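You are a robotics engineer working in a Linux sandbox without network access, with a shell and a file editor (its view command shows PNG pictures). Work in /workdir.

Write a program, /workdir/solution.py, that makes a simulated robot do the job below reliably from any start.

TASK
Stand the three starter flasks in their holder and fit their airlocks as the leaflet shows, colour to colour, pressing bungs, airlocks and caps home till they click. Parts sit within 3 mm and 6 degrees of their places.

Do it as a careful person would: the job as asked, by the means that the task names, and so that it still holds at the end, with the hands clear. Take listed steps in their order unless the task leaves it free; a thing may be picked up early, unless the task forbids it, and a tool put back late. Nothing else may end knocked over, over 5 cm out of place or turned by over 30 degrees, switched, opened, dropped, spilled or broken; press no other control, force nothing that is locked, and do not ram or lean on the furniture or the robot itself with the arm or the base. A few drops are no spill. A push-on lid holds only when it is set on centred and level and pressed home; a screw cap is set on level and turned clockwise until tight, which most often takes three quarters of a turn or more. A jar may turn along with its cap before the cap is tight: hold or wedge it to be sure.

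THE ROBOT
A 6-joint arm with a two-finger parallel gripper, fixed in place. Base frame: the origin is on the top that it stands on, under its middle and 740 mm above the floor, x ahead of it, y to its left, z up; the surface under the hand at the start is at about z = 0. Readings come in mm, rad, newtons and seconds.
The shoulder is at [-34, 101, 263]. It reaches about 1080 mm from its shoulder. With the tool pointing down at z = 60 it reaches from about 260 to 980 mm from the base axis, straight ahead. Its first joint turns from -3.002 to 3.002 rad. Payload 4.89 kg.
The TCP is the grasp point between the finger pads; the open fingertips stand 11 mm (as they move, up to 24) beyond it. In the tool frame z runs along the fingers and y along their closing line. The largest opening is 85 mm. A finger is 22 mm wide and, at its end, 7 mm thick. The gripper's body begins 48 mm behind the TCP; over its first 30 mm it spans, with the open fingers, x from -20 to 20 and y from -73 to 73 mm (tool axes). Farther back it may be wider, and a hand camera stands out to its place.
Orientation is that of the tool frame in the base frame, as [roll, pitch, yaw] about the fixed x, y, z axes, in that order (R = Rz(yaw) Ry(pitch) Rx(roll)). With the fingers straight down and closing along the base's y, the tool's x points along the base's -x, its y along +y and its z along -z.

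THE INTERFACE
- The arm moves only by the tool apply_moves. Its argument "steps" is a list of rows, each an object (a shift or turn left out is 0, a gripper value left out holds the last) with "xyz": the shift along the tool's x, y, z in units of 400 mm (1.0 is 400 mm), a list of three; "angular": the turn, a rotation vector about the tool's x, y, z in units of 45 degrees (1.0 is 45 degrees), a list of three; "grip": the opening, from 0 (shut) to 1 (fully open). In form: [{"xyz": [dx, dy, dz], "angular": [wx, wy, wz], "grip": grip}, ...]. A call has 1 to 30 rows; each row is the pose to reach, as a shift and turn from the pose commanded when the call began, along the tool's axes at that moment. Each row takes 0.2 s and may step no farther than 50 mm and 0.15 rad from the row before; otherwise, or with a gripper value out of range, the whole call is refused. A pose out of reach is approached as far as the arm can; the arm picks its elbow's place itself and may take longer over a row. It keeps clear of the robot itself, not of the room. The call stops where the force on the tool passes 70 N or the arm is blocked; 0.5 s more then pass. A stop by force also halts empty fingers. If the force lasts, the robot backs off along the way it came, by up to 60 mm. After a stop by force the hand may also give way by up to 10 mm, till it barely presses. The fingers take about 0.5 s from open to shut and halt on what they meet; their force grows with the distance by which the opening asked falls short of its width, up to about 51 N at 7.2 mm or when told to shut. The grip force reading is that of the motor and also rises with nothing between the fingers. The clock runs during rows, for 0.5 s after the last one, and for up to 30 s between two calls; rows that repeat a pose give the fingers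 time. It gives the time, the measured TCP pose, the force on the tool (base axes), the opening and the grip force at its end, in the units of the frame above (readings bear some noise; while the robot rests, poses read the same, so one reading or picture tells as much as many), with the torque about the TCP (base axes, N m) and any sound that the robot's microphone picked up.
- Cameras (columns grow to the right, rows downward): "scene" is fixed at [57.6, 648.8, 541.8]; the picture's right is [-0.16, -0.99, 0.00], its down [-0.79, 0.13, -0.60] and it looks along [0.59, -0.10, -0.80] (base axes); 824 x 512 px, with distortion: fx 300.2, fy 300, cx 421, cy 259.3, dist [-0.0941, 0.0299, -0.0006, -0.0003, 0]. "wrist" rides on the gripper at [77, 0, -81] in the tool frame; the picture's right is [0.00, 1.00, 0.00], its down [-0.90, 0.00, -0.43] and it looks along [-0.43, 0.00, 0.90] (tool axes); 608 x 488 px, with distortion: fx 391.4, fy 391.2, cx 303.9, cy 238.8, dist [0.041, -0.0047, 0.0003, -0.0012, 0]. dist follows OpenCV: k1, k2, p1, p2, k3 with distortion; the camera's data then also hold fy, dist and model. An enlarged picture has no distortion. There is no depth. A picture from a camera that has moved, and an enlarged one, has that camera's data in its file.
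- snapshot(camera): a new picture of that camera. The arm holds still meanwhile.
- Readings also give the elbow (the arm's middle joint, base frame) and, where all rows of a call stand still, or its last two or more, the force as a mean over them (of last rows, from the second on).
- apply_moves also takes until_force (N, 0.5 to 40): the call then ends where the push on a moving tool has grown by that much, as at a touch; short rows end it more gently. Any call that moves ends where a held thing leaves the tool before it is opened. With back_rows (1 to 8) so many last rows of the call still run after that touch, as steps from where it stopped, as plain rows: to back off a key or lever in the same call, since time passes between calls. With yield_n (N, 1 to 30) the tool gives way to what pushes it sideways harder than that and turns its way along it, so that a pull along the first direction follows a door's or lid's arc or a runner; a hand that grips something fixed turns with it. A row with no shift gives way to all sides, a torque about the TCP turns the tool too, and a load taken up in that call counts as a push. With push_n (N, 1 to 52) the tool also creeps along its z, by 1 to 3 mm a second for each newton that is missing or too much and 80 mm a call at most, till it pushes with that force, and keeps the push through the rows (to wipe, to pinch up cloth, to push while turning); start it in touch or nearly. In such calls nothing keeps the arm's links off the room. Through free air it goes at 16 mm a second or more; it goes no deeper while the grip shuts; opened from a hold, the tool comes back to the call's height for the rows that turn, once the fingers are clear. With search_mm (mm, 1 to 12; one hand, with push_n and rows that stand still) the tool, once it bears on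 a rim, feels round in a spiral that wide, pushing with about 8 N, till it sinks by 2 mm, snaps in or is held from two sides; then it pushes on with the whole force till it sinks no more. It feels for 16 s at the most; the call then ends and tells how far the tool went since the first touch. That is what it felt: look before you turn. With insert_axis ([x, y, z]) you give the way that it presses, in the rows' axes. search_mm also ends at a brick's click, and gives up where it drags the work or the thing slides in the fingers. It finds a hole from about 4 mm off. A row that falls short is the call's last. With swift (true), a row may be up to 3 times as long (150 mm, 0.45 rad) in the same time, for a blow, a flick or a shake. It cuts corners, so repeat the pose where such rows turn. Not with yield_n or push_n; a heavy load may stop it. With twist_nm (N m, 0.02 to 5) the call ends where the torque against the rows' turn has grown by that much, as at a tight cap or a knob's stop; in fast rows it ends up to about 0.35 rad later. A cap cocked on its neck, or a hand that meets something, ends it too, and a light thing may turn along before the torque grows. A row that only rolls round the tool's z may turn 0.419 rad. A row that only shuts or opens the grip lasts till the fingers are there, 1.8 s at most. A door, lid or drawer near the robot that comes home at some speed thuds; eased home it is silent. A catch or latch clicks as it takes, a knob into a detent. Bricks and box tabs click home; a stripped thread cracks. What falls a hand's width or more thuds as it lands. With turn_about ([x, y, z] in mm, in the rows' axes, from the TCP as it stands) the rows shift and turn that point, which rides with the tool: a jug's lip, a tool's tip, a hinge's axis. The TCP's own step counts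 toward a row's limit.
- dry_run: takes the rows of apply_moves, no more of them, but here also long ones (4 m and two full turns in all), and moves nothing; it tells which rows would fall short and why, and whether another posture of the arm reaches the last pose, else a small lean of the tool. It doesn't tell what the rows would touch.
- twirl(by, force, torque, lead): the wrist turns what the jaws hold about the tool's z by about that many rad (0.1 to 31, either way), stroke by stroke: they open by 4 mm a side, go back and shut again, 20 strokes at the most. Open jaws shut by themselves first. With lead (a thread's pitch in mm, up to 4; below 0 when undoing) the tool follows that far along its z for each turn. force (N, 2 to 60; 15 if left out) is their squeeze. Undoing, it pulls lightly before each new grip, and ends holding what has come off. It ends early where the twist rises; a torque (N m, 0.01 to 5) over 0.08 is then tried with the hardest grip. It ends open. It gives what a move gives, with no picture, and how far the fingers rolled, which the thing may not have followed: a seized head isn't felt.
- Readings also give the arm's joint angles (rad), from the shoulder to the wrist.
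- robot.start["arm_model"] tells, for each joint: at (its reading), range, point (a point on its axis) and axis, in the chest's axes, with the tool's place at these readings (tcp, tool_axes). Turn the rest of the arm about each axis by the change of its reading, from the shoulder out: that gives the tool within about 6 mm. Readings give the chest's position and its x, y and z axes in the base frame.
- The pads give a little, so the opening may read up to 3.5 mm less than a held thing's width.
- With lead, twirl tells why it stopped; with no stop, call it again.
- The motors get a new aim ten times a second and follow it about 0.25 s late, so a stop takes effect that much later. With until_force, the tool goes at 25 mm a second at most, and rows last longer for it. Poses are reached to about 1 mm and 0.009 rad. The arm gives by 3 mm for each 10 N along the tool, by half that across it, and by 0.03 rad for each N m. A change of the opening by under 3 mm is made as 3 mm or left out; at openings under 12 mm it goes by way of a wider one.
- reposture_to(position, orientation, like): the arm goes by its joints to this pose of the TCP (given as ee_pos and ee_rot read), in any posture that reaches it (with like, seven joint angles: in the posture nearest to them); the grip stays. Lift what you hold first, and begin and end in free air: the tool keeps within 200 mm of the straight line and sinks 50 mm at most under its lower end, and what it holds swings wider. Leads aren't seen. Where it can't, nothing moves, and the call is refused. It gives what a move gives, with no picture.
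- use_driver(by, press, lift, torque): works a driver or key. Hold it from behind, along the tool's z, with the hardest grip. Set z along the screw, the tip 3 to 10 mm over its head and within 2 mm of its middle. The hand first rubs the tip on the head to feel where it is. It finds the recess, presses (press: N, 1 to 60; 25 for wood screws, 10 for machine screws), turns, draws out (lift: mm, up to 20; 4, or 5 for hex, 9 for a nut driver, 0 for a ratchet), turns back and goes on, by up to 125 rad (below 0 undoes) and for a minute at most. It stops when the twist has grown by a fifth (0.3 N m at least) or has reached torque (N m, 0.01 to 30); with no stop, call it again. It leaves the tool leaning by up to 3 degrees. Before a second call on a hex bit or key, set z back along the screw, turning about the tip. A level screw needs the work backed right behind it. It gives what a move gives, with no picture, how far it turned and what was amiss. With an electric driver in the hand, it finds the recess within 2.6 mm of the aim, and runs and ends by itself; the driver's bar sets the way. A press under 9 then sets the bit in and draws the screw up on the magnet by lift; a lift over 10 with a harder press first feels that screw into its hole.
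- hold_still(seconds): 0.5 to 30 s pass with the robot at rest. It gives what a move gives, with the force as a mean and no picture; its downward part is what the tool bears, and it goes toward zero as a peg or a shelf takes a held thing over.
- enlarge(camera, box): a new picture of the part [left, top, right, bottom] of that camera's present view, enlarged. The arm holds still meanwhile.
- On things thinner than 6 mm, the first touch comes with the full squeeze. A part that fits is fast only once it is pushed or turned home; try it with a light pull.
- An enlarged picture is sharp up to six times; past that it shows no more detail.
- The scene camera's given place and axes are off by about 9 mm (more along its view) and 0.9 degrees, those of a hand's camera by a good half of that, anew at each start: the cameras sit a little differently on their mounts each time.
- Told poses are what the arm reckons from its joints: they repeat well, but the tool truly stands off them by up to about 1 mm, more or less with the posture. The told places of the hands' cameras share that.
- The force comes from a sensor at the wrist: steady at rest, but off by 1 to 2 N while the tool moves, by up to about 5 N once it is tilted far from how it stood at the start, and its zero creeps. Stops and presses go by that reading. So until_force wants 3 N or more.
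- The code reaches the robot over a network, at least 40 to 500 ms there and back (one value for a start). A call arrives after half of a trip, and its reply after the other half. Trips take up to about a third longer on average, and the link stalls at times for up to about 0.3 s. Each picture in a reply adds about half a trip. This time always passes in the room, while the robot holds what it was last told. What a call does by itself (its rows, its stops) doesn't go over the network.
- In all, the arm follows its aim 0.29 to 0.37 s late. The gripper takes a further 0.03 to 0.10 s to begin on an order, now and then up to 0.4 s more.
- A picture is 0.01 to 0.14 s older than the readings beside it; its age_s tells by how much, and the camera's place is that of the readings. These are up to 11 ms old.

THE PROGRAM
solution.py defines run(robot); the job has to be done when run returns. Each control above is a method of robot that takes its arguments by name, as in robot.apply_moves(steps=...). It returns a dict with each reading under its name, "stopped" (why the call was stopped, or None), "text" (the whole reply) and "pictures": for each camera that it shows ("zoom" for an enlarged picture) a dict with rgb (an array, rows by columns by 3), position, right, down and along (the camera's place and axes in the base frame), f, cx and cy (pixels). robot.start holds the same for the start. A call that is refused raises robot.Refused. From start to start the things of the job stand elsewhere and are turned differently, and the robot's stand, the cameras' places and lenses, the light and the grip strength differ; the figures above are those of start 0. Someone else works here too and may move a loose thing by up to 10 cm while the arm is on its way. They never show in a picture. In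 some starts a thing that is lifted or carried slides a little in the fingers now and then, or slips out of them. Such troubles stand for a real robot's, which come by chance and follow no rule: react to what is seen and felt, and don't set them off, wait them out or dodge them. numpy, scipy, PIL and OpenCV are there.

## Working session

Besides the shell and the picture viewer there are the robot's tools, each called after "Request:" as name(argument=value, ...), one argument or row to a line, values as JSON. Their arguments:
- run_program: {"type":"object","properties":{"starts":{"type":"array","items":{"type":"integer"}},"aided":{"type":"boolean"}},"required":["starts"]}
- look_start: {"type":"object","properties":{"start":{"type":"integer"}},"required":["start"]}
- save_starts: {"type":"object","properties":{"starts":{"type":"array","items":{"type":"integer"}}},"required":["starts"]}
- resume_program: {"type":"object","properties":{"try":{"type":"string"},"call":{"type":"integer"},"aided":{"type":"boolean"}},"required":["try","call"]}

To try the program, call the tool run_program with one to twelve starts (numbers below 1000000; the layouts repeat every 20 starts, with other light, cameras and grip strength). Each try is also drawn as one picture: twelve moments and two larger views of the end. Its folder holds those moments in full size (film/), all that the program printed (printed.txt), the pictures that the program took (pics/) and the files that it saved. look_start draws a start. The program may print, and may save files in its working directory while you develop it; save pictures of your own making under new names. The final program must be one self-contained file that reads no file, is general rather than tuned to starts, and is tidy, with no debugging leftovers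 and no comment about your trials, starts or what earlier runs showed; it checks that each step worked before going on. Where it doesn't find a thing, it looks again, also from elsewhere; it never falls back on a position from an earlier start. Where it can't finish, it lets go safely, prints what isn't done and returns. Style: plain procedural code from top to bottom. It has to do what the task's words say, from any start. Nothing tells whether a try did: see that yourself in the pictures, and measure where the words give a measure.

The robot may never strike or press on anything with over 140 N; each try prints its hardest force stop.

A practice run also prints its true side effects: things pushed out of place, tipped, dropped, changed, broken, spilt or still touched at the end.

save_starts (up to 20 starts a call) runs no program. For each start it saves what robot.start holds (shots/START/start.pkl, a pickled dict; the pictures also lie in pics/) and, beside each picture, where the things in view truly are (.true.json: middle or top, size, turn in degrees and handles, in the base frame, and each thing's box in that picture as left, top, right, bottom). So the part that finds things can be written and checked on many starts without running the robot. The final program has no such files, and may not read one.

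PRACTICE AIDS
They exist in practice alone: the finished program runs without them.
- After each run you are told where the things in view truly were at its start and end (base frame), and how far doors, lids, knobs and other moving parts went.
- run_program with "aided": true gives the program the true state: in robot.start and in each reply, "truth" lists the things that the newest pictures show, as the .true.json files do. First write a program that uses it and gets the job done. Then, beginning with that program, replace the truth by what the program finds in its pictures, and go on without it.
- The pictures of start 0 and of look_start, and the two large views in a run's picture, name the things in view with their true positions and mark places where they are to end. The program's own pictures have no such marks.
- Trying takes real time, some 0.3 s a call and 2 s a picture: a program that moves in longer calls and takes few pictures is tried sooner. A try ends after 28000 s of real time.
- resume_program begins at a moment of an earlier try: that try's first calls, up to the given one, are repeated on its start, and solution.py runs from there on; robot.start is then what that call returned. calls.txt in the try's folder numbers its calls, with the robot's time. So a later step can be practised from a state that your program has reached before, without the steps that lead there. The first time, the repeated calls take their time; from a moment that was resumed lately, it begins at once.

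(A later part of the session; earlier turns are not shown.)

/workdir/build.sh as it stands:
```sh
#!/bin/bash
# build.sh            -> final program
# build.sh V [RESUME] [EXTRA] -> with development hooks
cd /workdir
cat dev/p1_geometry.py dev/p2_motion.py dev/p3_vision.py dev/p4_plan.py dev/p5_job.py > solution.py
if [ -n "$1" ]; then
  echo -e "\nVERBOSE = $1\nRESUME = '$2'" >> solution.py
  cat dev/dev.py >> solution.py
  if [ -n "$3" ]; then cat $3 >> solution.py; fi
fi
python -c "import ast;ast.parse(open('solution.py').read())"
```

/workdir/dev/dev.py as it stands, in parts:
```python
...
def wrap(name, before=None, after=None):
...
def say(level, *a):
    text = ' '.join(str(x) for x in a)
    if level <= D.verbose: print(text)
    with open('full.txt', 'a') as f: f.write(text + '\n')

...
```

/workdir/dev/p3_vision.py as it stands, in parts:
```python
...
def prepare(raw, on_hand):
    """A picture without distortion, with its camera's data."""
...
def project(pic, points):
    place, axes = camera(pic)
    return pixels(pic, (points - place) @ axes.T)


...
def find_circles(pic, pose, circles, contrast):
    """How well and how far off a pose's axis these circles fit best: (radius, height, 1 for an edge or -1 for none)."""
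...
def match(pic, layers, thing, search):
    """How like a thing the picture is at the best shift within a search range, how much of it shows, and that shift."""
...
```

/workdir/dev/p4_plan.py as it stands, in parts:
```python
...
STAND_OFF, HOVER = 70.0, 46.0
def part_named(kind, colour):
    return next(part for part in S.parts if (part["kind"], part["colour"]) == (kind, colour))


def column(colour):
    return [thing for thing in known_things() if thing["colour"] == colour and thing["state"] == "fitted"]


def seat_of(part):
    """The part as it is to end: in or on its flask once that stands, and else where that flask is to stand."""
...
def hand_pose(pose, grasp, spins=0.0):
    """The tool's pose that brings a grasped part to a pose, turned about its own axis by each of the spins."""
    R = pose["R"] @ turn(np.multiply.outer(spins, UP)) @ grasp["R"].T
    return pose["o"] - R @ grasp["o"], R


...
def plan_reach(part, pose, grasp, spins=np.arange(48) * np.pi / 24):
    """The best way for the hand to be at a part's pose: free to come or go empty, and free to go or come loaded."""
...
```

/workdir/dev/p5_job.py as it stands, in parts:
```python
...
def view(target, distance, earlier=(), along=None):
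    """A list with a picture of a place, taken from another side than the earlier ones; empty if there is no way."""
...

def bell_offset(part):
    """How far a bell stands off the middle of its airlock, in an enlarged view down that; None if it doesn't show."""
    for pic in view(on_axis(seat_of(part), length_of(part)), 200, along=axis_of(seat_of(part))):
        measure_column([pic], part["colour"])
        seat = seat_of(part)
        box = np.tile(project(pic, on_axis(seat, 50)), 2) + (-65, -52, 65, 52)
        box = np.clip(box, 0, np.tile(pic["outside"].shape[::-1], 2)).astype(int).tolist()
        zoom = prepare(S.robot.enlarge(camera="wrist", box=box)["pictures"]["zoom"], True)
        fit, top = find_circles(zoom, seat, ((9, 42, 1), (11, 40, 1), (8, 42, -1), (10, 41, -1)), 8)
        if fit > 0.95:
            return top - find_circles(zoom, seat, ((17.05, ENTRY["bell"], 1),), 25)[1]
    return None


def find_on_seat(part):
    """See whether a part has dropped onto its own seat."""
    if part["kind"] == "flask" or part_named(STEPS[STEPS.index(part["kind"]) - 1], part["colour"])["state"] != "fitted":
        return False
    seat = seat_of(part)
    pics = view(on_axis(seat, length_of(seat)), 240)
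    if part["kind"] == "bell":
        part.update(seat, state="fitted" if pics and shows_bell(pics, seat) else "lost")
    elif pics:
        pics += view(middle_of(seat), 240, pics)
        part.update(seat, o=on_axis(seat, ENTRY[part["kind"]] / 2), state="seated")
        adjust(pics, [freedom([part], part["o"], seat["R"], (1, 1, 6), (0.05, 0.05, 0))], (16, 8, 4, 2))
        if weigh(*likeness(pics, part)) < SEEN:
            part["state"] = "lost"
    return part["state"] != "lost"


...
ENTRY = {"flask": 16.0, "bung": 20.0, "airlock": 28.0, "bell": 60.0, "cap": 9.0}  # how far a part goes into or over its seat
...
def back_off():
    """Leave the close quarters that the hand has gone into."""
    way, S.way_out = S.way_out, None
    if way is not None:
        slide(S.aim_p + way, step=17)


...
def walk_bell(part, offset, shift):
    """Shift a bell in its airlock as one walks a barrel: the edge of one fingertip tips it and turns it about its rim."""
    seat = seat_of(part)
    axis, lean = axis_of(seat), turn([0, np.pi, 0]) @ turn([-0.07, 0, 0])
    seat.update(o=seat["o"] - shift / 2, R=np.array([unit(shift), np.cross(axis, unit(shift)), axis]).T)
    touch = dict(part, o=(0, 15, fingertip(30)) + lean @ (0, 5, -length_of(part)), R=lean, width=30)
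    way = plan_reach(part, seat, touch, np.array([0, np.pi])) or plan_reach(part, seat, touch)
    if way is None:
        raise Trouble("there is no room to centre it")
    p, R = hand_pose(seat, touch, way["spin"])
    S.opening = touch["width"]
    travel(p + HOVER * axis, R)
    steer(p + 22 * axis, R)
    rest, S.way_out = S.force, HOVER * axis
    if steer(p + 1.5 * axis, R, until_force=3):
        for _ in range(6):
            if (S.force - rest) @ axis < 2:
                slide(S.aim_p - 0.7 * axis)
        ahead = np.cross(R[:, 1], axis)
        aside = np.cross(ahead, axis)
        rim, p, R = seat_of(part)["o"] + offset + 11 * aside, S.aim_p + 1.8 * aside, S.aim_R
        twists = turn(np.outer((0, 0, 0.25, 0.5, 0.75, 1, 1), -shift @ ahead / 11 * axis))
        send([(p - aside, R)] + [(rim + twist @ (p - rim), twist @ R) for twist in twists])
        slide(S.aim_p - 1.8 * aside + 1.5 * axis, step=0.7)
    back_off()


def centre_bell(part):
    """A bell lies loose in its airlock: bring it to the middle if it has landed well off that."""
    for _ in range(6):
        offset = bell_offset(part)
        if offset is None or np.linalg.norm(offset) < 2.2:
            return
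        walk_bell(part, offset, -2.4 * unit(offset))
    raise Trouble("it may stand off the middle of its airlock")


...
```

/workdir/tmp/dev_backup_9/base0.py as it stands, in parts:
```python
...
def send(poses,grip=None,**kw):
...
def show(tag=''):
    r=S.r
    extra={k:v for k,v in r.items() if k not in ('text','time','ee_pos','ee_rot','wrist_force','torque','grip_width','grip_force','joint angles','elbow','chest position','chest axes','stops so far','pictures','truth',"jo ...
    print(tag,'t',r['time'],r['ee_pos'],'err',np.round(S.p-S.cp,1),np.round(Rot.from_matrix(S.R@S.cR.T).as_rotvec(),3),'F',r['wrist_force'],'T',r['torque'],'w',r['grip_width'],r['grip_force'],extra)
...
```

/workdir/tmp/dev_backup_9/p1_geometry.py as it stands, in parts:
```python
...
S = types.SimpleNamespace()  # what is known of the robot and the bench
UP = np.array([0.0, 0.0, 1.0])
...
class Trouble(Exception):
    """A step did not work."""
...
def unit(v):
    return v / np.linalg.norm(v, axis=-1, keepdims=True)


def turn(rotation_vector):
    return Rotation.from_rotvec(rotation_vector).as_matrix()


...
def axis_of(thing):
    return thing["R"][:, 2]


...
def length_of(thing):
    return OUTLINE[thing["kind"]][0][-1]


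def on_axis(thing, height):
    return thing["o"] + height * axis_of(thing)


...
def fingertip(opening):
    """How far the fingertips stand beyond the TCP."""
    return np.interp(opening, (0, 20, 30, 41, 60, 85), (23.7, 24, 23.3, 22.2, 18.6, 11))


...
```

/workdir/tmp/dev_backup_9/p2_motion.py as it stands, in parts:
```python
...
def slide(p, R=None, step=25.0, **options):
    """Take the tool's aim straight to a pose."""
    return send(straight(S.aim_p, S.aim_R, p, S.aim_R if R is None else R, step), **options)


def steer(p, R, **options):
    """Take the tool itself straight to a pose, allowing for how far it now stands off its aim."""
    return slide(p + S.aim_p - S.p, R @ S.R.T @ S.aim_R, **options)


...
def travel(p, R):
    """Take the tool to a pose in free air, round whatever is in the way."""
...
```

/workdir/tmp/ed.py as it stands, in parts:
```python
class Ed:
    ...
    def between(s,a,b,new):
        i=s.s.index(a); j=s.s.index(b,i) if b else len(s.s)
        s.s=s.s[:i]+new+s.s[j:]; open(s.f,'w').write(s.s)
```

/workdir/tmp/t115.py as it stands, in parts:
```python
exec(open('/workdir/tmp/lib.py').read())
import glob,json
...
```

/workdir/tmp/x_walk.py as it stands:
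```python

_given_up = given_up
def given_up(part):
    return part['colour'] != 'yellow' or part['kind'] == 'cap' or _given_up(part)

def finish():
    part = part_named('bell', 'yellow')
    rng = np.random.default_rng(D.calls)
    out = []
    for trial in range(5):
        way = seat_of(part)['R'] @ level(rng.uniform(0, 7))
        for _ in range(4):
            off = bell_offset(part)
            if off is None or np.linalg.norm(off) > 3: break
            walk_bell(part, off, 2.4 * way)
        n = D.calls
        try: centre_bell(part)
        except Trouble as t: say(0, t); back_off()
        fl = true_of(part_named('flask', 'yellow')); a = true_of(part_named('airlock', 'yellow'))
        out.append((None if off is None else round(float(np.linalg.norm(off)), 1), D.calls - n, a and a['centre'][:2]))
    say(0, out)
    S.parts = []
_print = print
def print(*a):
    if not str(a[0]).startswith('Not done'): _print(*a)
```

```bash
cd /workdir; for r in 1085 1086 1092; do echo $r; grep WALK runs/101_start$r/full.txt | cut -c15-110 | head -20; done
```

```text
1085
from [ 1.3 -1.8] moved [ 1.1 -0.6] finger y at 12 F [-0.1 -0.7  2.4]
from [-3.3  0. ] moved [2.1 0.8] finger y at 167 F [-0.9  0.7  4.6]
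from [1.  0.6] moved [0.6 0.6] finger y at 13 F [-0.5  0.4  1.5]
from [1.6 1.2] moved [1.8 0.6] finger y at 13 F [-0.6  1.1  3.4]
from [-3.4  0. ] moved [1.3 1.1] finger y at 168 F [ 0.6 -1.   3. ]
from [-2.3  0. ] moved [1.  0.6] finger y at 168 F [ 0.4 -0.8  3.3]
from [-0.   1.8] moved [2.3 0.7] finger y at 168 F [-1.6  0.   2.6]
from [-3.5  0. ] moved [ 2.2 -0.7] finger y at 13 F [-0.7  0.6  3.1]
from [-1.7 -0.1] moved [ 1.1 -0.4] finger y at 12 F [-0.1  0.3  2.9]
from [-0.6 -0.5] moved [ 0.2 -0.7] finger y at 13 F [ 0.5 -0.2  2.8]
from [-0.4 -1.1] moved [ 0.4 -0.1] finger y at 13 F [ 0.8 -0.8  3.3]
from [ 0.  -1.3] moved [-0.1 -0.4] finger y at 12 F [ 0.5 -0.4  2.9]
from [-0.2 -1.5] moved [-0.1 -0.2] finger y at 12 F [ 0.6 -1.   3.1]
from [-0.3 -1.7] moved [0.3 1. ] finger y at 12 F [ 0.3 -0.5  3.2]
from [ 0.  -0.7] moved [0.3 0.1] finger y at 13 F [ 0.  -0.4  3.4]
from [ 0.3 -0.6] moved [1.  1.3] finger y at 12 F [-0.6 -0.8  3.8]
1086
from [ 0.1 -0.6] moved [2.3 0.3] finger y at 168 F [ 0.  -0.6  3.2]
from [ 2.4 -0.3] moved [1.1 0.6] finger y at 168 F [-0.4 -0.5  2.9]
from [-3.3  0. ] moved [2.1 0.1] finger y at 12 F [-0.1 -1.2  5.5]
from [1.  0.7] moved [1.1 0.8] finger y at 168 F [-0.3 -0.6  3.3]
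from [2.1 1.6] moved [0.8 0.6] finger y at 168 F [-0.4  0.1  2.5]
from [-3.5  0. ] moved [ 2.  -0.2] finger y at 12 F [-0.3 -0.8  2.8]
from [0.6 1.3] moved [ 2.3 -0.3] finger y at 168 F [-1.  -0.1  2.6]
from [-2.8  0. ] moved [2.2 0.1] finger y at 13 F [-1. -1.  3.]
from [-0.2 -0.8] moved [ 2.2 -0.1] finger y at 13 F [-0.1 -0.2  0.5]
from [ 2.  -0.9] moved [0.5 0.8] finger y at 12 F [-0.1  0.4 -0.1]
from [ 2.4 -0.2] moved [0.5 1.2] finger y at 12 F [-0.3 -0.7  2.6]
from [-3.1  0. ] moved [ 1.8 -0.4] finger y at 168 F [-0.9  0.7  2.9]
from [1.6 0.2] moved [-0.2 -0.2] finger y at 13 F [-0.3  0.4  0.1]
from [ 1.4 -0. ] moved [ 1.8 -1. ] finger y at 12 F [-0.8  0.5  1.1]
from [-3.3  0. ] moved [-0.2  0.1] finger y at 168 F [-0.5 -0.1  0.5]
from [-3.5 -0. ] moved [ 0.1 -0.4] finger y at 168 F [ 0.  -0.3  0. ]
from [-3.5 -0. ] moved [0.2 0.2] finger y at 168 F [-0.5 -0.2  0.2]
from [-3.3  0. ] moved [0. 0.] finger y at 167 F [-0.3  0.1  0. ]
from [-3.3  0. ] moved [0. 0.] finger y at 167 F [-0.2  0.2 -0.1]
1092
from [-3.6  0. ] moved [ 0.6 -0.5] finger y at 167 F [ 1.8 -0.7  4. ]
from [-3. -0.] moved [1.3 1.5] finger y at 167 F [0.2 0.2 0.7]
from [-2.2 -0. ] moved [ 2.  -0.2] finger y at 168 F [ 1.7 -0.6  5. ]
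from [-0.1  0.1] moved [ 2.2 -0.7] finger y at 13 F [ 0.3 -0.6  3.8]
from [ 2.1 -0.5] moved [1.3 0.4] finger y at 13 F [ 1.1 -0.3  3.3]
from [-3.3  0. ] moved [2.1 0.5] finger y at 168 F [ 1.  -0.6  4.1]
from [-0.2 -1.4] moved [0.5 0.2] finger y at 12 F [-0.6  1.   4.3]
from [ 0.3 -1.2] moved [ 0.4 -0.2] finger y at 12 F [0.1 0.1 3.5]
from [ 0.7 -1.4] moved [0.7 0.1] finger y at 13 F [-0.3  0.7  4.8]
from [ 1.4 -1.3] moved [0.3 0.3] finger y at 12 F [-0.7 -0.1  4.8]
from [-1.3 -1.8] moved [2.4 0.2] finger y at 168 F [ 0.6 -0.3  3.9]
from [ 1.2 -1.6] moved [2.  0.2] finger y at 168 F [0.9 0.2 3.1]
from [-3.4  0. ] moved [ 2.  -0.2] finger y at 12 F [ 1.  -1.1  2.9]
from [0.7 1.2] moved [1.  0.3] finger y at 12 F [ 1.5 -0.3  3.7]
from [1.6 1.5] moved [ 0.5 -0.4] finger y at 12 F [ 0.6 -0.4  2.5]
from [2.1 1.2] moved [1.1 0.4] finger y at 13 F [0.1 0.  3.3]
from [-3.6 -0. ] moved [-0.3  0.5] finger y at 167 F [ 1.3 -1.2  3. ]
from [-3.9  0. ] moved [0.4 0.5] finger y at 167 F [ 1.3 -0.8  3.6]
from [-3.5  0. ] moved [0.9 0.5] finger y at 167 F [ 0.7 -0.7  3.6]
from [-2.7  0. ] moved [ 0.2 -0.1] finger y at 167 F [ 1.  -1.   1.9]
```

```bash
cd /workdir; n=$(grep -n "WALK" runs/101_start1086/full.txt | sed -n 16p | cut -d: -f1); sed -n "$((n-16)),$((n+1))p" runs/101_start1086/full.txt | cut -c1-170; n=$(grep -n "WALK" runs/101_start1092/full.txt | sed -n 17p | cut -d: -f1); sed -n "$((n-15)),$((n+1))p" runs/101_start1092/full.txt | cut -c1-170
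```

```text
    364 t529.4 n9  p [ 96.5 581.4 306.9] off [ 1.3 -1.   0.8] F [-0.1 -0.4 -0.2] T [0.07, -0.06, 0.01] w 30.4  
  WALK yellow from [-3.3  0. ] moved [-0.2  0.1] finger y at 168 F [-0.5 -0.1  0.5]
  OFFSET yellow 366 [ 1.   3.4 -0.2] 3.5 true [1.4 3.5 0. ]
    367 t533.3 n11  p [155.9 552.4 281.7] off [ 1.6 -1.3  1.5] F [-1.   0.1  0.1] T [-0.01, -0.14, 0.01] w 30.4  
    368 t534.4 n2  p [155.7 552.3 255.2] off [ 2.  -1.2  0.5] F [0.1 0.4 0. ] T [-0.02, 0.02, 0.02] w 30.4  
    369 t536.0 n1 {'until_force': 3} p [155.9 550.8 236.4] off [ 1.7 -1.2  1. ] F [-0.3 -0.2  0.7] T [0.04, -0.04, -0.01] w 30.4  
    370 t537.0 n1  p [155.7 550.7 235.5] off [ 1.5 -1.2  0.8] F [-0.5 -0.2  0.5] T [0.04, -0.07, 0.01] w 30.4  
    371 t537.9 n1  p [155.7 550.7 235.5] off [ 1.4 -1.2  1.5] F [-0.6  0.   0.5] T [0.02, -0.07, 0.02] w 30.4  
    372 t538.9 n1  p [155.9 550.9 234.6] off [ 1.6 -1.   1.3] F [-0.4 -0.1  0.4] T [0.04, -0.05, 0.02] w 30.4  
    373 t539.9 n1  p [156.5 549.9 233.5] off [ 2.2 -1.9  0.9] F [0.  0.  0.1] T [0.0, 0.02, 0.01] w 30.4  
    374 t540.9 n1  p [156.4 549.9 233.5] off [ 2.  -1.9  1.6] F [0.  0.3 0. ] T [-0.03, 0.01, 0.0] w 30.4  
    375 t541.8 n1  p [156.5 549.8 232.3] off [ 2.1 -1.9  1.1] F [-0.3  0.   0.2] T [0.02, -0.04, 0.0] w 30.4  
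    376 t544.2 n8  p [159.3 552.1 232.2] off [ 2.4 -1.2  1. ] F [ 0.  -0.3  0. ] T [0.07, -0.01, -0.01] w 30.4  
    377 t545.8 n4  p [157.7 552.3 233.3] off [ 2.6 -1.6  0.7] F [-0.2 -0.5  0. ] T [0.1, -0.02, -0.01] w 30.4  
    378 t547.1 n3  p [154.8 555.7 279.4] off [ 1.7 -1.3  1. ] F [-0.2  0.2 -0.8] T [-0.01, -0.02, 0.0] w 30.4  
    379 t549.5 n8  p [174.2 580.8 310. ] off [ 1.9 -1.5  1.2] F [-0.4 -0.3 -0.7] T [0.02, -0.01, -0.02] w 30.4  
  WALK yellow from [-3.5 -0. ] moved [ 0.1 -0.4] finger y at 168 F [ 0.  -0.3  0. ]
  OFFSET yellow 381 [ 0.6  3.4 -0.2] 3.5 true [1.3 3.5 0. ]
    349 t484.9 n1  p [ 249.7 -391.9  308.7] off [ 0.8  0.9 -0. ] F [ 0.7  0.2 -0.3] T [-0.03, 0.12, 0.04] w 30.0  
  OFFSET yellow 351 [ 3.2 -1.6 -0.3] 3.6 true [ 3.5 -2.6  0. ]
    352 t488.9 n13  p [ 261.9 -373.1  278.4] off [0.9 1.1 0.9] F [-0.2 -0.2  0.2] T [0.02, -0.03, 0.02] w 30.0  
    353 t489.9 n1  p [ 259.5 -371.8  253.3] off [0.7 2.2 0.6] F [0.6 0.6 0. ] T [-0.07, 0.12, 0.03] w 30.0  
    354 t491.5 n1 {'until_force': 3} p [ 258.2 -372.4  233.1] off [0.5 1.6 0.5] F [-0.1 -0.8  0.9] T [0.1, 0.0, 0.03] w 30.0  
    355 t492.4 n1  p [ 258.2 -372.3  232.8] off [0.5 1.6 0.9] F [-0.1 -0.4  0.7] T [0.05, -0.01, 0.03] w 30.0  
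    356 t493.4 n1  p [ 258.1 -372.2  231.7] off [0.4 1.7 0.5] F [0.4 0.2 0.9] T [-0.04, 0.08, 0.05] w 30.0  
    357 t494.3 n1  p [ 258.3 -372.2  230.8] off [0.7 1.6 0.3] F [0.2 0.2 1.1] T [-0.02, 0.06, 0.04] w 30.0  
    358 t495.3 n1  p [ 258.3 -372.1  230.9] off [0.7 1.7 1.1] F [ 0.2 -0.1  1.1] T [0.01, 0.05, 0.05] w 30.0  
    359 t496.2 n1  p [ 258.2 -372.2  229.9] off [0.7 1.6 0.8] F [ 0.4 -0.2  0.5] T [0.04, 0.09, 0.05] w 30.0  
    360 t497.2 n1  p [ 258.2 -372.3  229.6] off [0.7 1.4 1.2] F [0.2 0.4 2.7] T [-0.01, 0.03, 0.05] w 30.0  
    361 t499.5 n8  p [ 260.4 -375.   229.2] off [0.9 1.8 1.1] F [ 1.3 -1.2  3. ] T [0.05, 0.03, 0.0] w 30.0  
    362 t501.0 n4  p [ 261.  -372.9  230.5] off [0.6 2.4 0.8] F [ 1.  -0.2  0.7] T [0.03, 0.15, 0.03] w 30.0  
    363 t502.4 n3  p [ 264.4 -375.6  275.7] off [1.4 2.3 0.2] F [-0.1 -0.2 -0.5] T [0.06, 0.0, 0.01] w 30.0  
    364 t503.9 n4  p [ 315.1 -355.3  307.9] off [1.  1.6 0.6] F [ 1.2 -0.4  0.2] T [0.06, 0.2, 0.03] w 30.0  
  WALK yellow from [-3.6 -0. ] moved [-0.3  0.5] finger y at 167 F [ 1.3 -1.2  3. ]
  OFFSET yellow 366 [ 3.2 -2.2 -0.3] 3.9 true [ 3.5 -2.5  0. ]
```

```bash
cd /workdir; python - <<'E'
import sys; sys.path.insert(0,'/workdir/tmp'); from ed import Ed
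e=Ed('p5_job')
e.between('def bell_offset(','def find_on_seat(','''def bell_offset(part):
    """How far a bell stands off the middle of its airlock, in an enlarged view down that; None if it doesn't show."""
    seat = seat_of(part)
    for pic in view(on_axis(seat, 50), 200, along=axis_of(seat)):
        box = np.tile(project(pic, on_axis(seat, 50)), 2) + (-65, -52, 65, 52)
        box = np.clip(box, 0, np.tile(pic["outside"].shape[::-1], 2)).astype(int).tolist()
        zoom = prepare(S.robot.enlarge(camera="wrist", box=box)["pictures"]["zoom"], True)
        rim = find_circles(zoom, seat, ((17.05, ENTRY["bell"], 1),), 25)[1]
        fit, top = find_circles(zoom, dict(seat, o=seat["o"] + rim), ((9, 42, 1), (11, 40, 1), (8, 42, -1), (10, 41, -1)), 8)
        if fit > 0.95:
            for thing in column(part["colour"]):
                thing["o"] = thing["o"] + rim
            return top
    return None


''')
e.rep('turn([-0.07, 0, 0])','turn([-0.05, 0, 0])')
e.rep('lean @ (0, 5, -length_of(part))','lean @ (0, 4.3, -length_of(part))')
e.between('    if steer(p + 1.5 * axis, R, until_force=3):','    back_off()','''    if steer(p + 5 * axis, R, until_force=3) and steer(p + axis, R, until_force=3):
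        for _ in range(9):
            if (S.force - rest) @ axis < 2:
                slide(S.aim_p - 0.7 * axis)
        ahead = np.cross(R[:, 1], axis)
        aside = np.cross(ahead, axis)
        rim, p, R = seat_of(part)["o"] + offset + 11 * aside, S.aim_p + 1.6 * aside, S.aim_R
        twists = turn(np.outer((0, 0.25, 0.5, 0.75, 1, 1), -shift @ ahead / 11 * axis))
        send([(p - 0.8 * aside, R)] + [(rim + twist @ (p - rim), twist @ R) for twist in twists])
        slide(S.aim_p - 1.6 * aside + 1.5 * axis, step=0.7)
''')
e.rep('walk_bell(part, offset, -2.4 * unit(offset))','walk_bell(part, offset, -2.7 * unit(offset))')
s=open('/workdir/tmp/x_walk.py').read().replace('walk_bell(part, off, 2.4 * way)','walk_bell(part, off, 2.7 * (unit(off) if np.linalg.norm(off) > 1 and _ else way))').replace('range(5)','range(7)')
open('/workdir/tmp/x_walk.py','w').write(s)
E
./build.sh 0 "" tmp/x_walk.py; cat > tmp/t116.py <<'E'
import re,glob,sys,numpy as np
np.set_printoptions(precision=2,suppress=True,linewidth=200)
for run in sorted(glob.glob('/workdir/runs/'+sys.argv[1])):
    A=[]
    for l in open(run+'/full.txt'):
        m=re.match(r'  WALK \w+ from \[(.*?)\] moved \[(.*?)\] finger y at (\S+) F \[(.*?)\]',l)
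        if m: A.append(np.array((m[1]+' '+m[2]+' '+m[3]+' '+m[4]).split(),float))
    if not A: continue
    A=np.array(A); c=(A[:,0]<-2.1)&(abs(A[:,1])<0.1)
    print(run[-13:],'centring',A[c,2],'side',A[c,3].mean().round(1),A[c,3].std().round(1),'\n   other',A[~c,2])
E
```

```text
(no output)
```

Request:
run_program(
  starts=[1085,1086,1092,1093],
  aided=true,
)

```text
start 1085: the program ran to its end; ended at 499 s after 357 calls; force stops 0; side effects: none; picture: runs/102_start1085/film.png
truly, at the start (base frame, mm): red taped flask middle [295.0, 402.0, 70.0], turned -56.0 degrees; white airlock bell middle [-9.0, 566.0, 21.0], turned -46.0 degrees; yellow taped flask middle [117.0, 262.0, 70.0], turned -157.0 degrees; white airlock bell middle [63.0, 748.0, 21.0], turned 70.0 degrees; blue taped flask middle [-9.0, 421.0, 70.0], turned 117.0 degrees; white airlock bell middle [300.0, 834.0, 21.0], turned -63.0 degrees; red bung middle [27.0, 681.0, 16.0], turned -51.0 degrees; red banded airlock middle [-196.0, 830.0, 17.0], turned 83.0 degrees; red dust cap middle [80.0, 860.0, 6.0], turned 173.0 degrees; yellow bung middle [184.0, 769.0, 16.0], turned 158.0 degrees; yellow banded airlock middle [-88.0, 781.0, 17.0], turned -169.0 degrees; yellow dust cap middle [-50.0, 683.0, 6.0], turned 126.0 degrees; blue bung middle [221.0, 917.0, 16.0], turned 133.0 degrees; blue banded airlock middle [121.0, 881.0, 17.0], turned -139.0 degrees; blue dust cap middle [274.0, 711.0, 6.0], turned 80.0 degrees
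truly, at the end (base frame, mm): red taped flask middle [295.0, 402.0, 70.0], turned -56.0 degrees; white airlock bell middle [-9.0, 566.0, 21.0], turned -46.0 degrees; yellow taped flask middle [142.0, 544.0, 79.0], turned 96.0 degrees; white airlock bell middle [139.0, 554.0, 187.0], turned 44.0 degrees; blue taped flask middle [-9.0, 421.0, 70.0], turned 117.0 degrees; white airlock bell middle [300.0, 834.0, 21.0], turned -63.0 degrees; red bung middle [27.0, 681.0, 16.0], turned -51.0 degrees; red banded airlock middle [-196.0, 830.0, 17.0], turned 83.0 degrees; red dust cap middle [80.0, 860.0, 6.0], turned 173.0 degrees; yellow bung middle [140.0, 549.0, 145.0], turned 157.0 degrees; yellow banded airlock middle [139.0, 552.0, 179.0], turned 11.0 degrees; yellow dust cap middle [-50.0, 683.0, 6.0], turned 126.0 degrees; blue bung middle [221.0, 917.0, 16.0], turned 133.0 degrees; blue banded airlock middle [121.0, 881.0, 17.0], turned -139.0 degrees; blue dust cap middle [274.0, 711.0, 6.0], turned 80.0 degrees; airlock leaflet middle [-197.0, 521.0, 133.0], turned 90.0 degrees
[(3.5, 14, [137.0, 551.0]), (3.7, 15, [137.0, 551.0]), (3.4, 15, [137.0, 551.0]), (3.7, 16, [138.0, 552.0]), (3.4, 14, [138.0, 552.0]), (3.3, 16, [138.0, 552.0]), (3.0, 25, [139.0, 552.0])]

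start 1086: the program ran to its end; ended at 586 s after 423 calls; force stops 0; side effects: none; picture: runs/102_start1086/film.png
truly, at the start (base frame, mm): red taped flask middle [333.0, 206.0, 70.0], turned 11.0 degrees; white airlock bell middle [-22.0, 423.0, 21.0], turned -48.0 degrees; yellow taped flask middle [24.0, 334.0, 70.0], turned 62.0 degrees; white airlock bell middle [192.0, 873.0, 21.0], turned 149.0 degrees; blue taped flask middle [287.0, 358.0, 70.0], turned -100.0 degrees; white airlock bell middle [35.0, 720.0, 21.0], turned 130.0 degrees; red bung middle [204.0, 798.0, 16.0], turned -149.0 degrees; red banded airlock middle [125.0, 655.0, 26.0], turned -53.0 degrees; red dust cap middle [293.0, 503.0, 6.0], turned -152.0 degrees; yellow bung middle [327.0, 653.0, 16.0], turned 158.0 degrees; yellow banded airlock middle [30.0, 650.0, 17.0], turned 78.0 degrees; yellow dust cap middle [7.0, 558.0, 6.0], turned 113.0 degrees; blue bung middle [90.0, 796.0, 16.0], turned 156.0 degrees; blue banded airlock middle [-49.0, 657.0, 17.0], turned -154.0 degrees; blue dust cap middle [-98.0, 870.0, 6.0], turned 167.0 degrees; airlock leaflet middle [-193.0, 525.0, 133.0], turned 90.0 degrees
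truly, at the end (base frame, mm): red taped flask middle [333.0, 206.0, 70.0], turned 11.0 degrees; white airlock bell middle [-22.0, 423.0, 21.0], turned -48.0 degrees; yellow taped flask middle [142.0, 544.0, 78.0], turned 14.0 degrees; white airlock bell middle [192.0, 873.0, 21.0], turned 149.0 degrees; blue taped flask middle [287.0, 358.0, 70.0], turned -100.0 degrees; white airlock bell middle [137.0, 551.0, 187.0], turned 72.0 degrees; red bung middle [204.0, 798.0, 16.0], turned -149.0 degrees; red banded airlock middle [365.0, 572.0, 17.0], turned 146.0 degrees; red dust cap middle [293.0, 503.0, 6.0], turned -152.0 degrees; yellow bung middle [139.0, 548.0, 144.0], turned 178.0 degrees; yellow banded airlock middle [137.0, 550.0, 179.0], turned 8.0 degrees; yellow dust cap middle [7.0, 558.0, 6.0], turned 113.0 degrees; blue bung middle [90.0, 796.0, 16.0], turned 156.0 degrees; blue banded airlock middle [-49.0, 657.0, 17.0], turned -154.0 degrees; airlock leaflet middle [-193.0, 525.0, 133.0], turned 90.0 degrees; airlock stand middle [-22.0, 845.0, 18.0], turned 90.0 degrees
[(3.1, 16, [138.0, 550.0]), (3.5, 15, [139.0, 551.0]), (3.7, 29, [138.0, 551.0]), (3.2, 29, [138.0, 551.0]), (3.2, 28, [138.0, 551.0]), (3.4, 16, [138.0, 551.0]), (3.2, 15, [137.0, 550.0])]

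start 1092: the program ran to its end; ended at 625 s after 487 calls; force stops 0; side effects: none; picture: runs/102_start1092/film.png
truly, at the start (base frame, mm): red taped flask middle [379.0, -129.0, 70.0], turned -18.0 degrees; white airlock bell middle [247.0, -755.0, 21.0], turned 67.0 degrees; yellow taped flask middle [389.0, -364.0, 70.0], turned -9.0 degrees; white airlock bell middle [555.0, -692.0, 21.0], turned 112.0 degrees; blue taped flask middle [109.0, -275.0, 70.0], turned 76.0 degrees; white airlock bell middle [360.0, -470.0, 21.0], turned 0.0 degrees; red bung middle [501.0, -645.0, 16.0], turned 103.0 degrees; red banded airlock middle [215.0, -705.0, 17.0], turned -89.0 degrees; red dust cap middle [374.0, -264.0, 6.0], turned -159.0 degrees; yellow bung middle [218.0, -599.0, 16.0], turned -172.0 degrees; yellow banded airlock middle [414.0, -496.0, 17.0], turned -34.0 degrees; yellow dust cap middle [298.0, -605.0, 6.0], turned -103.0 degrees; blue bung middle [93.0, -720.0, 16.0], turned 92.0 degrees; blue banded airlock middle [327.0, -710.0, 17.0], turned -108.0 degrees; blue dust cap middle [113.0, -420.0, 6.0], turned 2.0 degrees; airlock leaflet middle [592.0, -291.0, 133.0], turned -88.0 degrees
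truly, at the end (base frame, mm): red taped flask middle [379.0, -129.0, 70.0], turned -18.0 degrees; white airlock bell middle [247.0, -755.0, 21.0], turned 67.0 degrees; yellow taped flask middle [258.0, -344.0, 78.0], turned -31.0 degrees; white airlock bell middle [261.0, -351.0, 187.0], turned 127.0 degrees; blue taped flask middle [109.0, -275.0, 70.0], turned 76.0 degrees; white airlock bell middle [360.0, -470.0, 21.0], turned 0.0 degrees; red bung middle [501.0, -645.0, 16.0], turned 103.0 degrees; red banded airlock middle [215.0, -705.0, 17.0], turned -89.0 degrees; red dust cap middle [374.0, -264.0, 6.0], turned -159.0 degrees; yellow bung middle [260.0, -349.0, 144.0], turned -157.0 degrees; yellow banded airlock middle [261.0, -351.0, 179.0], turned -114.0 degrees; yellow dust cap middle [298.0, -605.0, 6.0], turned -103.0 degrees; blue bung middle [93.0, -720.0, 16.0], turned 92.0 degrees; blue banded airlock middle [327.0, -710.0, 17.0], turned -108.0 degrees; blue dust cap middle [113.0, -420.0, 6.0], turned 2.0 degrees; airlock stand middle [422.0, -645.0, 18.0], turned -90.0 degrees
[(3.9, 15, [263.0, -350.0]), (4.0, 29, [261.0, -351.0]), (2.1, 16, [261.0, -351.0]), (3.1, 16, [262.0, -351.0]), (3.5, 15, [261.0, -351.0]), (3.1, 15, [261.0, -351.0]), (3.7, 16, [261.0, -351.0])]

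start 1093: the program ran to its end; ended at 576 s after 374 calls; force stops 0; side effects: none; picture: runs/102_start1093/film.png
truly, at the start (base frame, mm): red taped flask middle [454.0, -373.0, 70.0], turned 126.0 degrees; white airlock bell middle [853.0, -164.0, 21.0], turned 16.0 degrees; yellow taped flask middle [347.0, -58.0, 70.0], turned 53.0 degrees; white airlock bell middle [583.0, -59.0, 21.0], turned -167.0 degrees; blue taped flask middle [249.0, -245.0, 70.0], turned -23.0 degrees; white airlock bell middle [861.0, -274.0, 21.0], turned 100.0 degrees; red bung middle [680.0, -389.0, 16.0], turned 139.0 degrees; red banded airlock middle [658.0, -45.0, 17.0], turned -41.0 degrees; red dust cap middle [663.0, -299.0, 6.0], turned -72.0 degrees; yellow bung middle [824.0, -409.0, 16.0], turned 103.0 degrees; yellow banded airlock middle [691.0, -133.0, 17.0], turned 74.0 degrees; yellow dust cap middle [779.0, -340.0, 6.0], turned 35.0 degrees; blue bung middle [728.0, -211.0, 16.0], turned -170.0 degrees; blue banded airlock middle [806.0, -90.0, 17.0], turned 172.0 degrees; blue dust cap middle [841.0, 59.0, 6.0], turned -59.0 degrees; airlock leaflet middle [487.0, 129.0, 133.0], turned -4.0 degrees
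truly, at the end (base frame, mm): red taped flask middle [454.0, -373.0, 70.0], turned 126.0 degrees; white airlock bell middle [503.0, -189.0, 187.0], turned 2.0 degrees; yellow taped flask middle [494.0, -192.0, 78.0], turned 81.0 degrees; white airlock bell middle [583.0, -59.0, 21.0], turned -167.0 degrees; blue taped flask middle [249.0, -245.0, 70.0], turned -23.0 degrees; white airlock bell middle [861.0, -274.0, 21.0], turned 100.0 degrees; red bung middle [680.0, -389.0, 16.0], turned 139.0 degrees; red banded airlock middle [658.0, -45.0, 17.0], turned -41.0 degrees; red dust cap middle [663.0, -299.0, 6.0], turned -72.0 degrees; yellow bung middle [499.0, -190.0, 144.0], turned 111.0 degrees; yellow banded airlock middle [501.0, -188.0, 179.0], turned -116.0 degrees; yellow dust cap middle [779.0, -340.0, 6.0], turned 35.0 degrees; blue bung middle [728.0, -211.0, 16.0], turned -170.0 degrees; blue banded airlock middle [806.0, -90.0, 17.0], turned 172.0 degrees; blue dust cap middle [841.0, 59.0, 6.0], turned -59.0 degrees; airlock leaflet middle [487.0, 129.0, 133.0], turned -4.0 degrees
[(3.2, 15, [501.0, -188.0]), (3.7, 14, [501.0, -189.0]), (3.7, 26, [501.0, -189.0]), (3.6, 14, [501.0, -189.0]), (3.8, 23, [501.0, -189.0]), (3.3, 15, [501.0, -189.0]), (3.4, 14, [501.0, -188.0])]
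```

```bash
cd /workdir; python tmp/t116.py '102*'
```

```text
102_start1085 centring [2.6 2.5 2.1 2.6 2.6 2.7 1.7 0.5 2.5] side -0.2 0.6 
   other [2.4 0.6 2.2 0.8 2.1 2.8 1.3 2.6 2.5 2.2]
102_start1086 centring [ 2.5  2.3 -0.1  2.   0.7  1.1 -0.4  1.8  2.7  2.3] side 0.4 0.5 
   other [2.3 1.3 0.8 1.3 2.4 2.  1.8 2.  2.3 1.9]
102_start1092 centring [0.4 2.  2.3 1.  2.5 2.3 2.3 2.8 2.  2.7] side 0.0 0.7 
   other [0.6 1.8 2.6 1.5 2.  0.1 0.1 1.1 0.8 1.  0.8 1.5 1.7 0.5 0.1 2.2 1.6 1.3]
102_start1093 centring [ 2.3  1.5 -0.1  1.9  2.6 -0.2  2.8  2.   2.4] side 0.3 0.7 
   other [0.6 0.8 1.  2.8 2.2 1.9 2.4 2.4 2.3 2.3 2.5]
```

```bash
cd /workdir; python - <<'E'
import sys; sys.path.insert(0,'/workdir/tmp'); from ed import Ed
e=Ed('p5_job')
e.between('def walk_bell(','def centre_bell(','''def walk_bell(part, offset, shift):
    """Shift a bell in its airlock as one walks a barrel: the edge of one fingertip tips it and turns it about its rim."""
    seat, opening = seat_of(part), 30.0
    axis, lean = axis_of(seat), turn([0, np.pi, 0]) @ turn([-0.05, 0, 0])
    start = dict(seat, o=seat["o"] - shift / 2, R=np.array([unit(shift), np.cross(axis, unit(shift)), axis]).T)
    touch = dict(part, o=(0, opening / 2, fingertip(opening)) + lean @ (0, 4.3, -length_of(part)), R=lean, width=opening)
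    way = plan_reach(part, start, touch, np.array([0, np.pi])) or plan_reach(part, start, touch)
    if way is None:
        raise Trouble("there is no room to centre it")
    p, R = hand_pose(start, touch, way["spin"])
    aside = unit(np.cross(np.cross(R[:, 1], axis), axis))  # the way in which it is tipped
    S.opening = opening
    travel(p + HOVER * axis, R)
    steer(p + 22 * axis, R)
    rest, S.way_out = S.force, HOVER * axis
    if steer(p + 5 * axis, R, until_force=3) and steer(p + axis, R, until_force=3):
        for _ in range(9):
            if (S.force - rest) @ axis < 2:
                slide(S.aim_p - 0.7 * axis)
        rim, p, R = seat["o"] + offset + 11 * aside, S.aim_p + 1.6 * aside, S.aim_R
        twists = turn(np.outer((0, 0.25, 0.5, 0.75, 1, 1), np.cross(shift, aside) @ axis / 11 * axis))
        send([(p - 0.8 * aside, R)] + [(rim + twist @ (p - rim), twist @ R) for twist in twists])
        slide(S.aim_p - 1.6 * aside + 1.5 * axis, step=0.7)
    back_off()


''')
E
python - <<'E'
exec(open('/workdir/tmp/lib.py').read())
axis=UP
for y in ((0,1,0),(0,-1,0)):
    ahead=np.cross(y,axis); aside=np.cross(ahead,axis); shift=np.array([2.4,0,0])
    print(-shift@ahead, np.cross(shift,aside)@axis)
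E
cat > tmp/x_empty.py <<'E'

wrap('find_circles', after=lambda out, pic, pose, circles, contrast: say(1, '  CIRC', len(circles), round(out[0], 2)))
wrap('check_column', after=lambda out, part: part['kind'] == 'airlock' and say(0, 'empty', bell_offset(part_named('bell', part['colour']))))
E
./build.sh 0 "" tmp/x_empty.py; awk 'length>132' dev/p*.py
```

```text
-2.4 -2.4
2.4 2.4
                          R=align(UP, lying_axis(kind, -unit(place))), drawback=0 if kind == "airlock" else 60 + 60 * part["moves"]))
```

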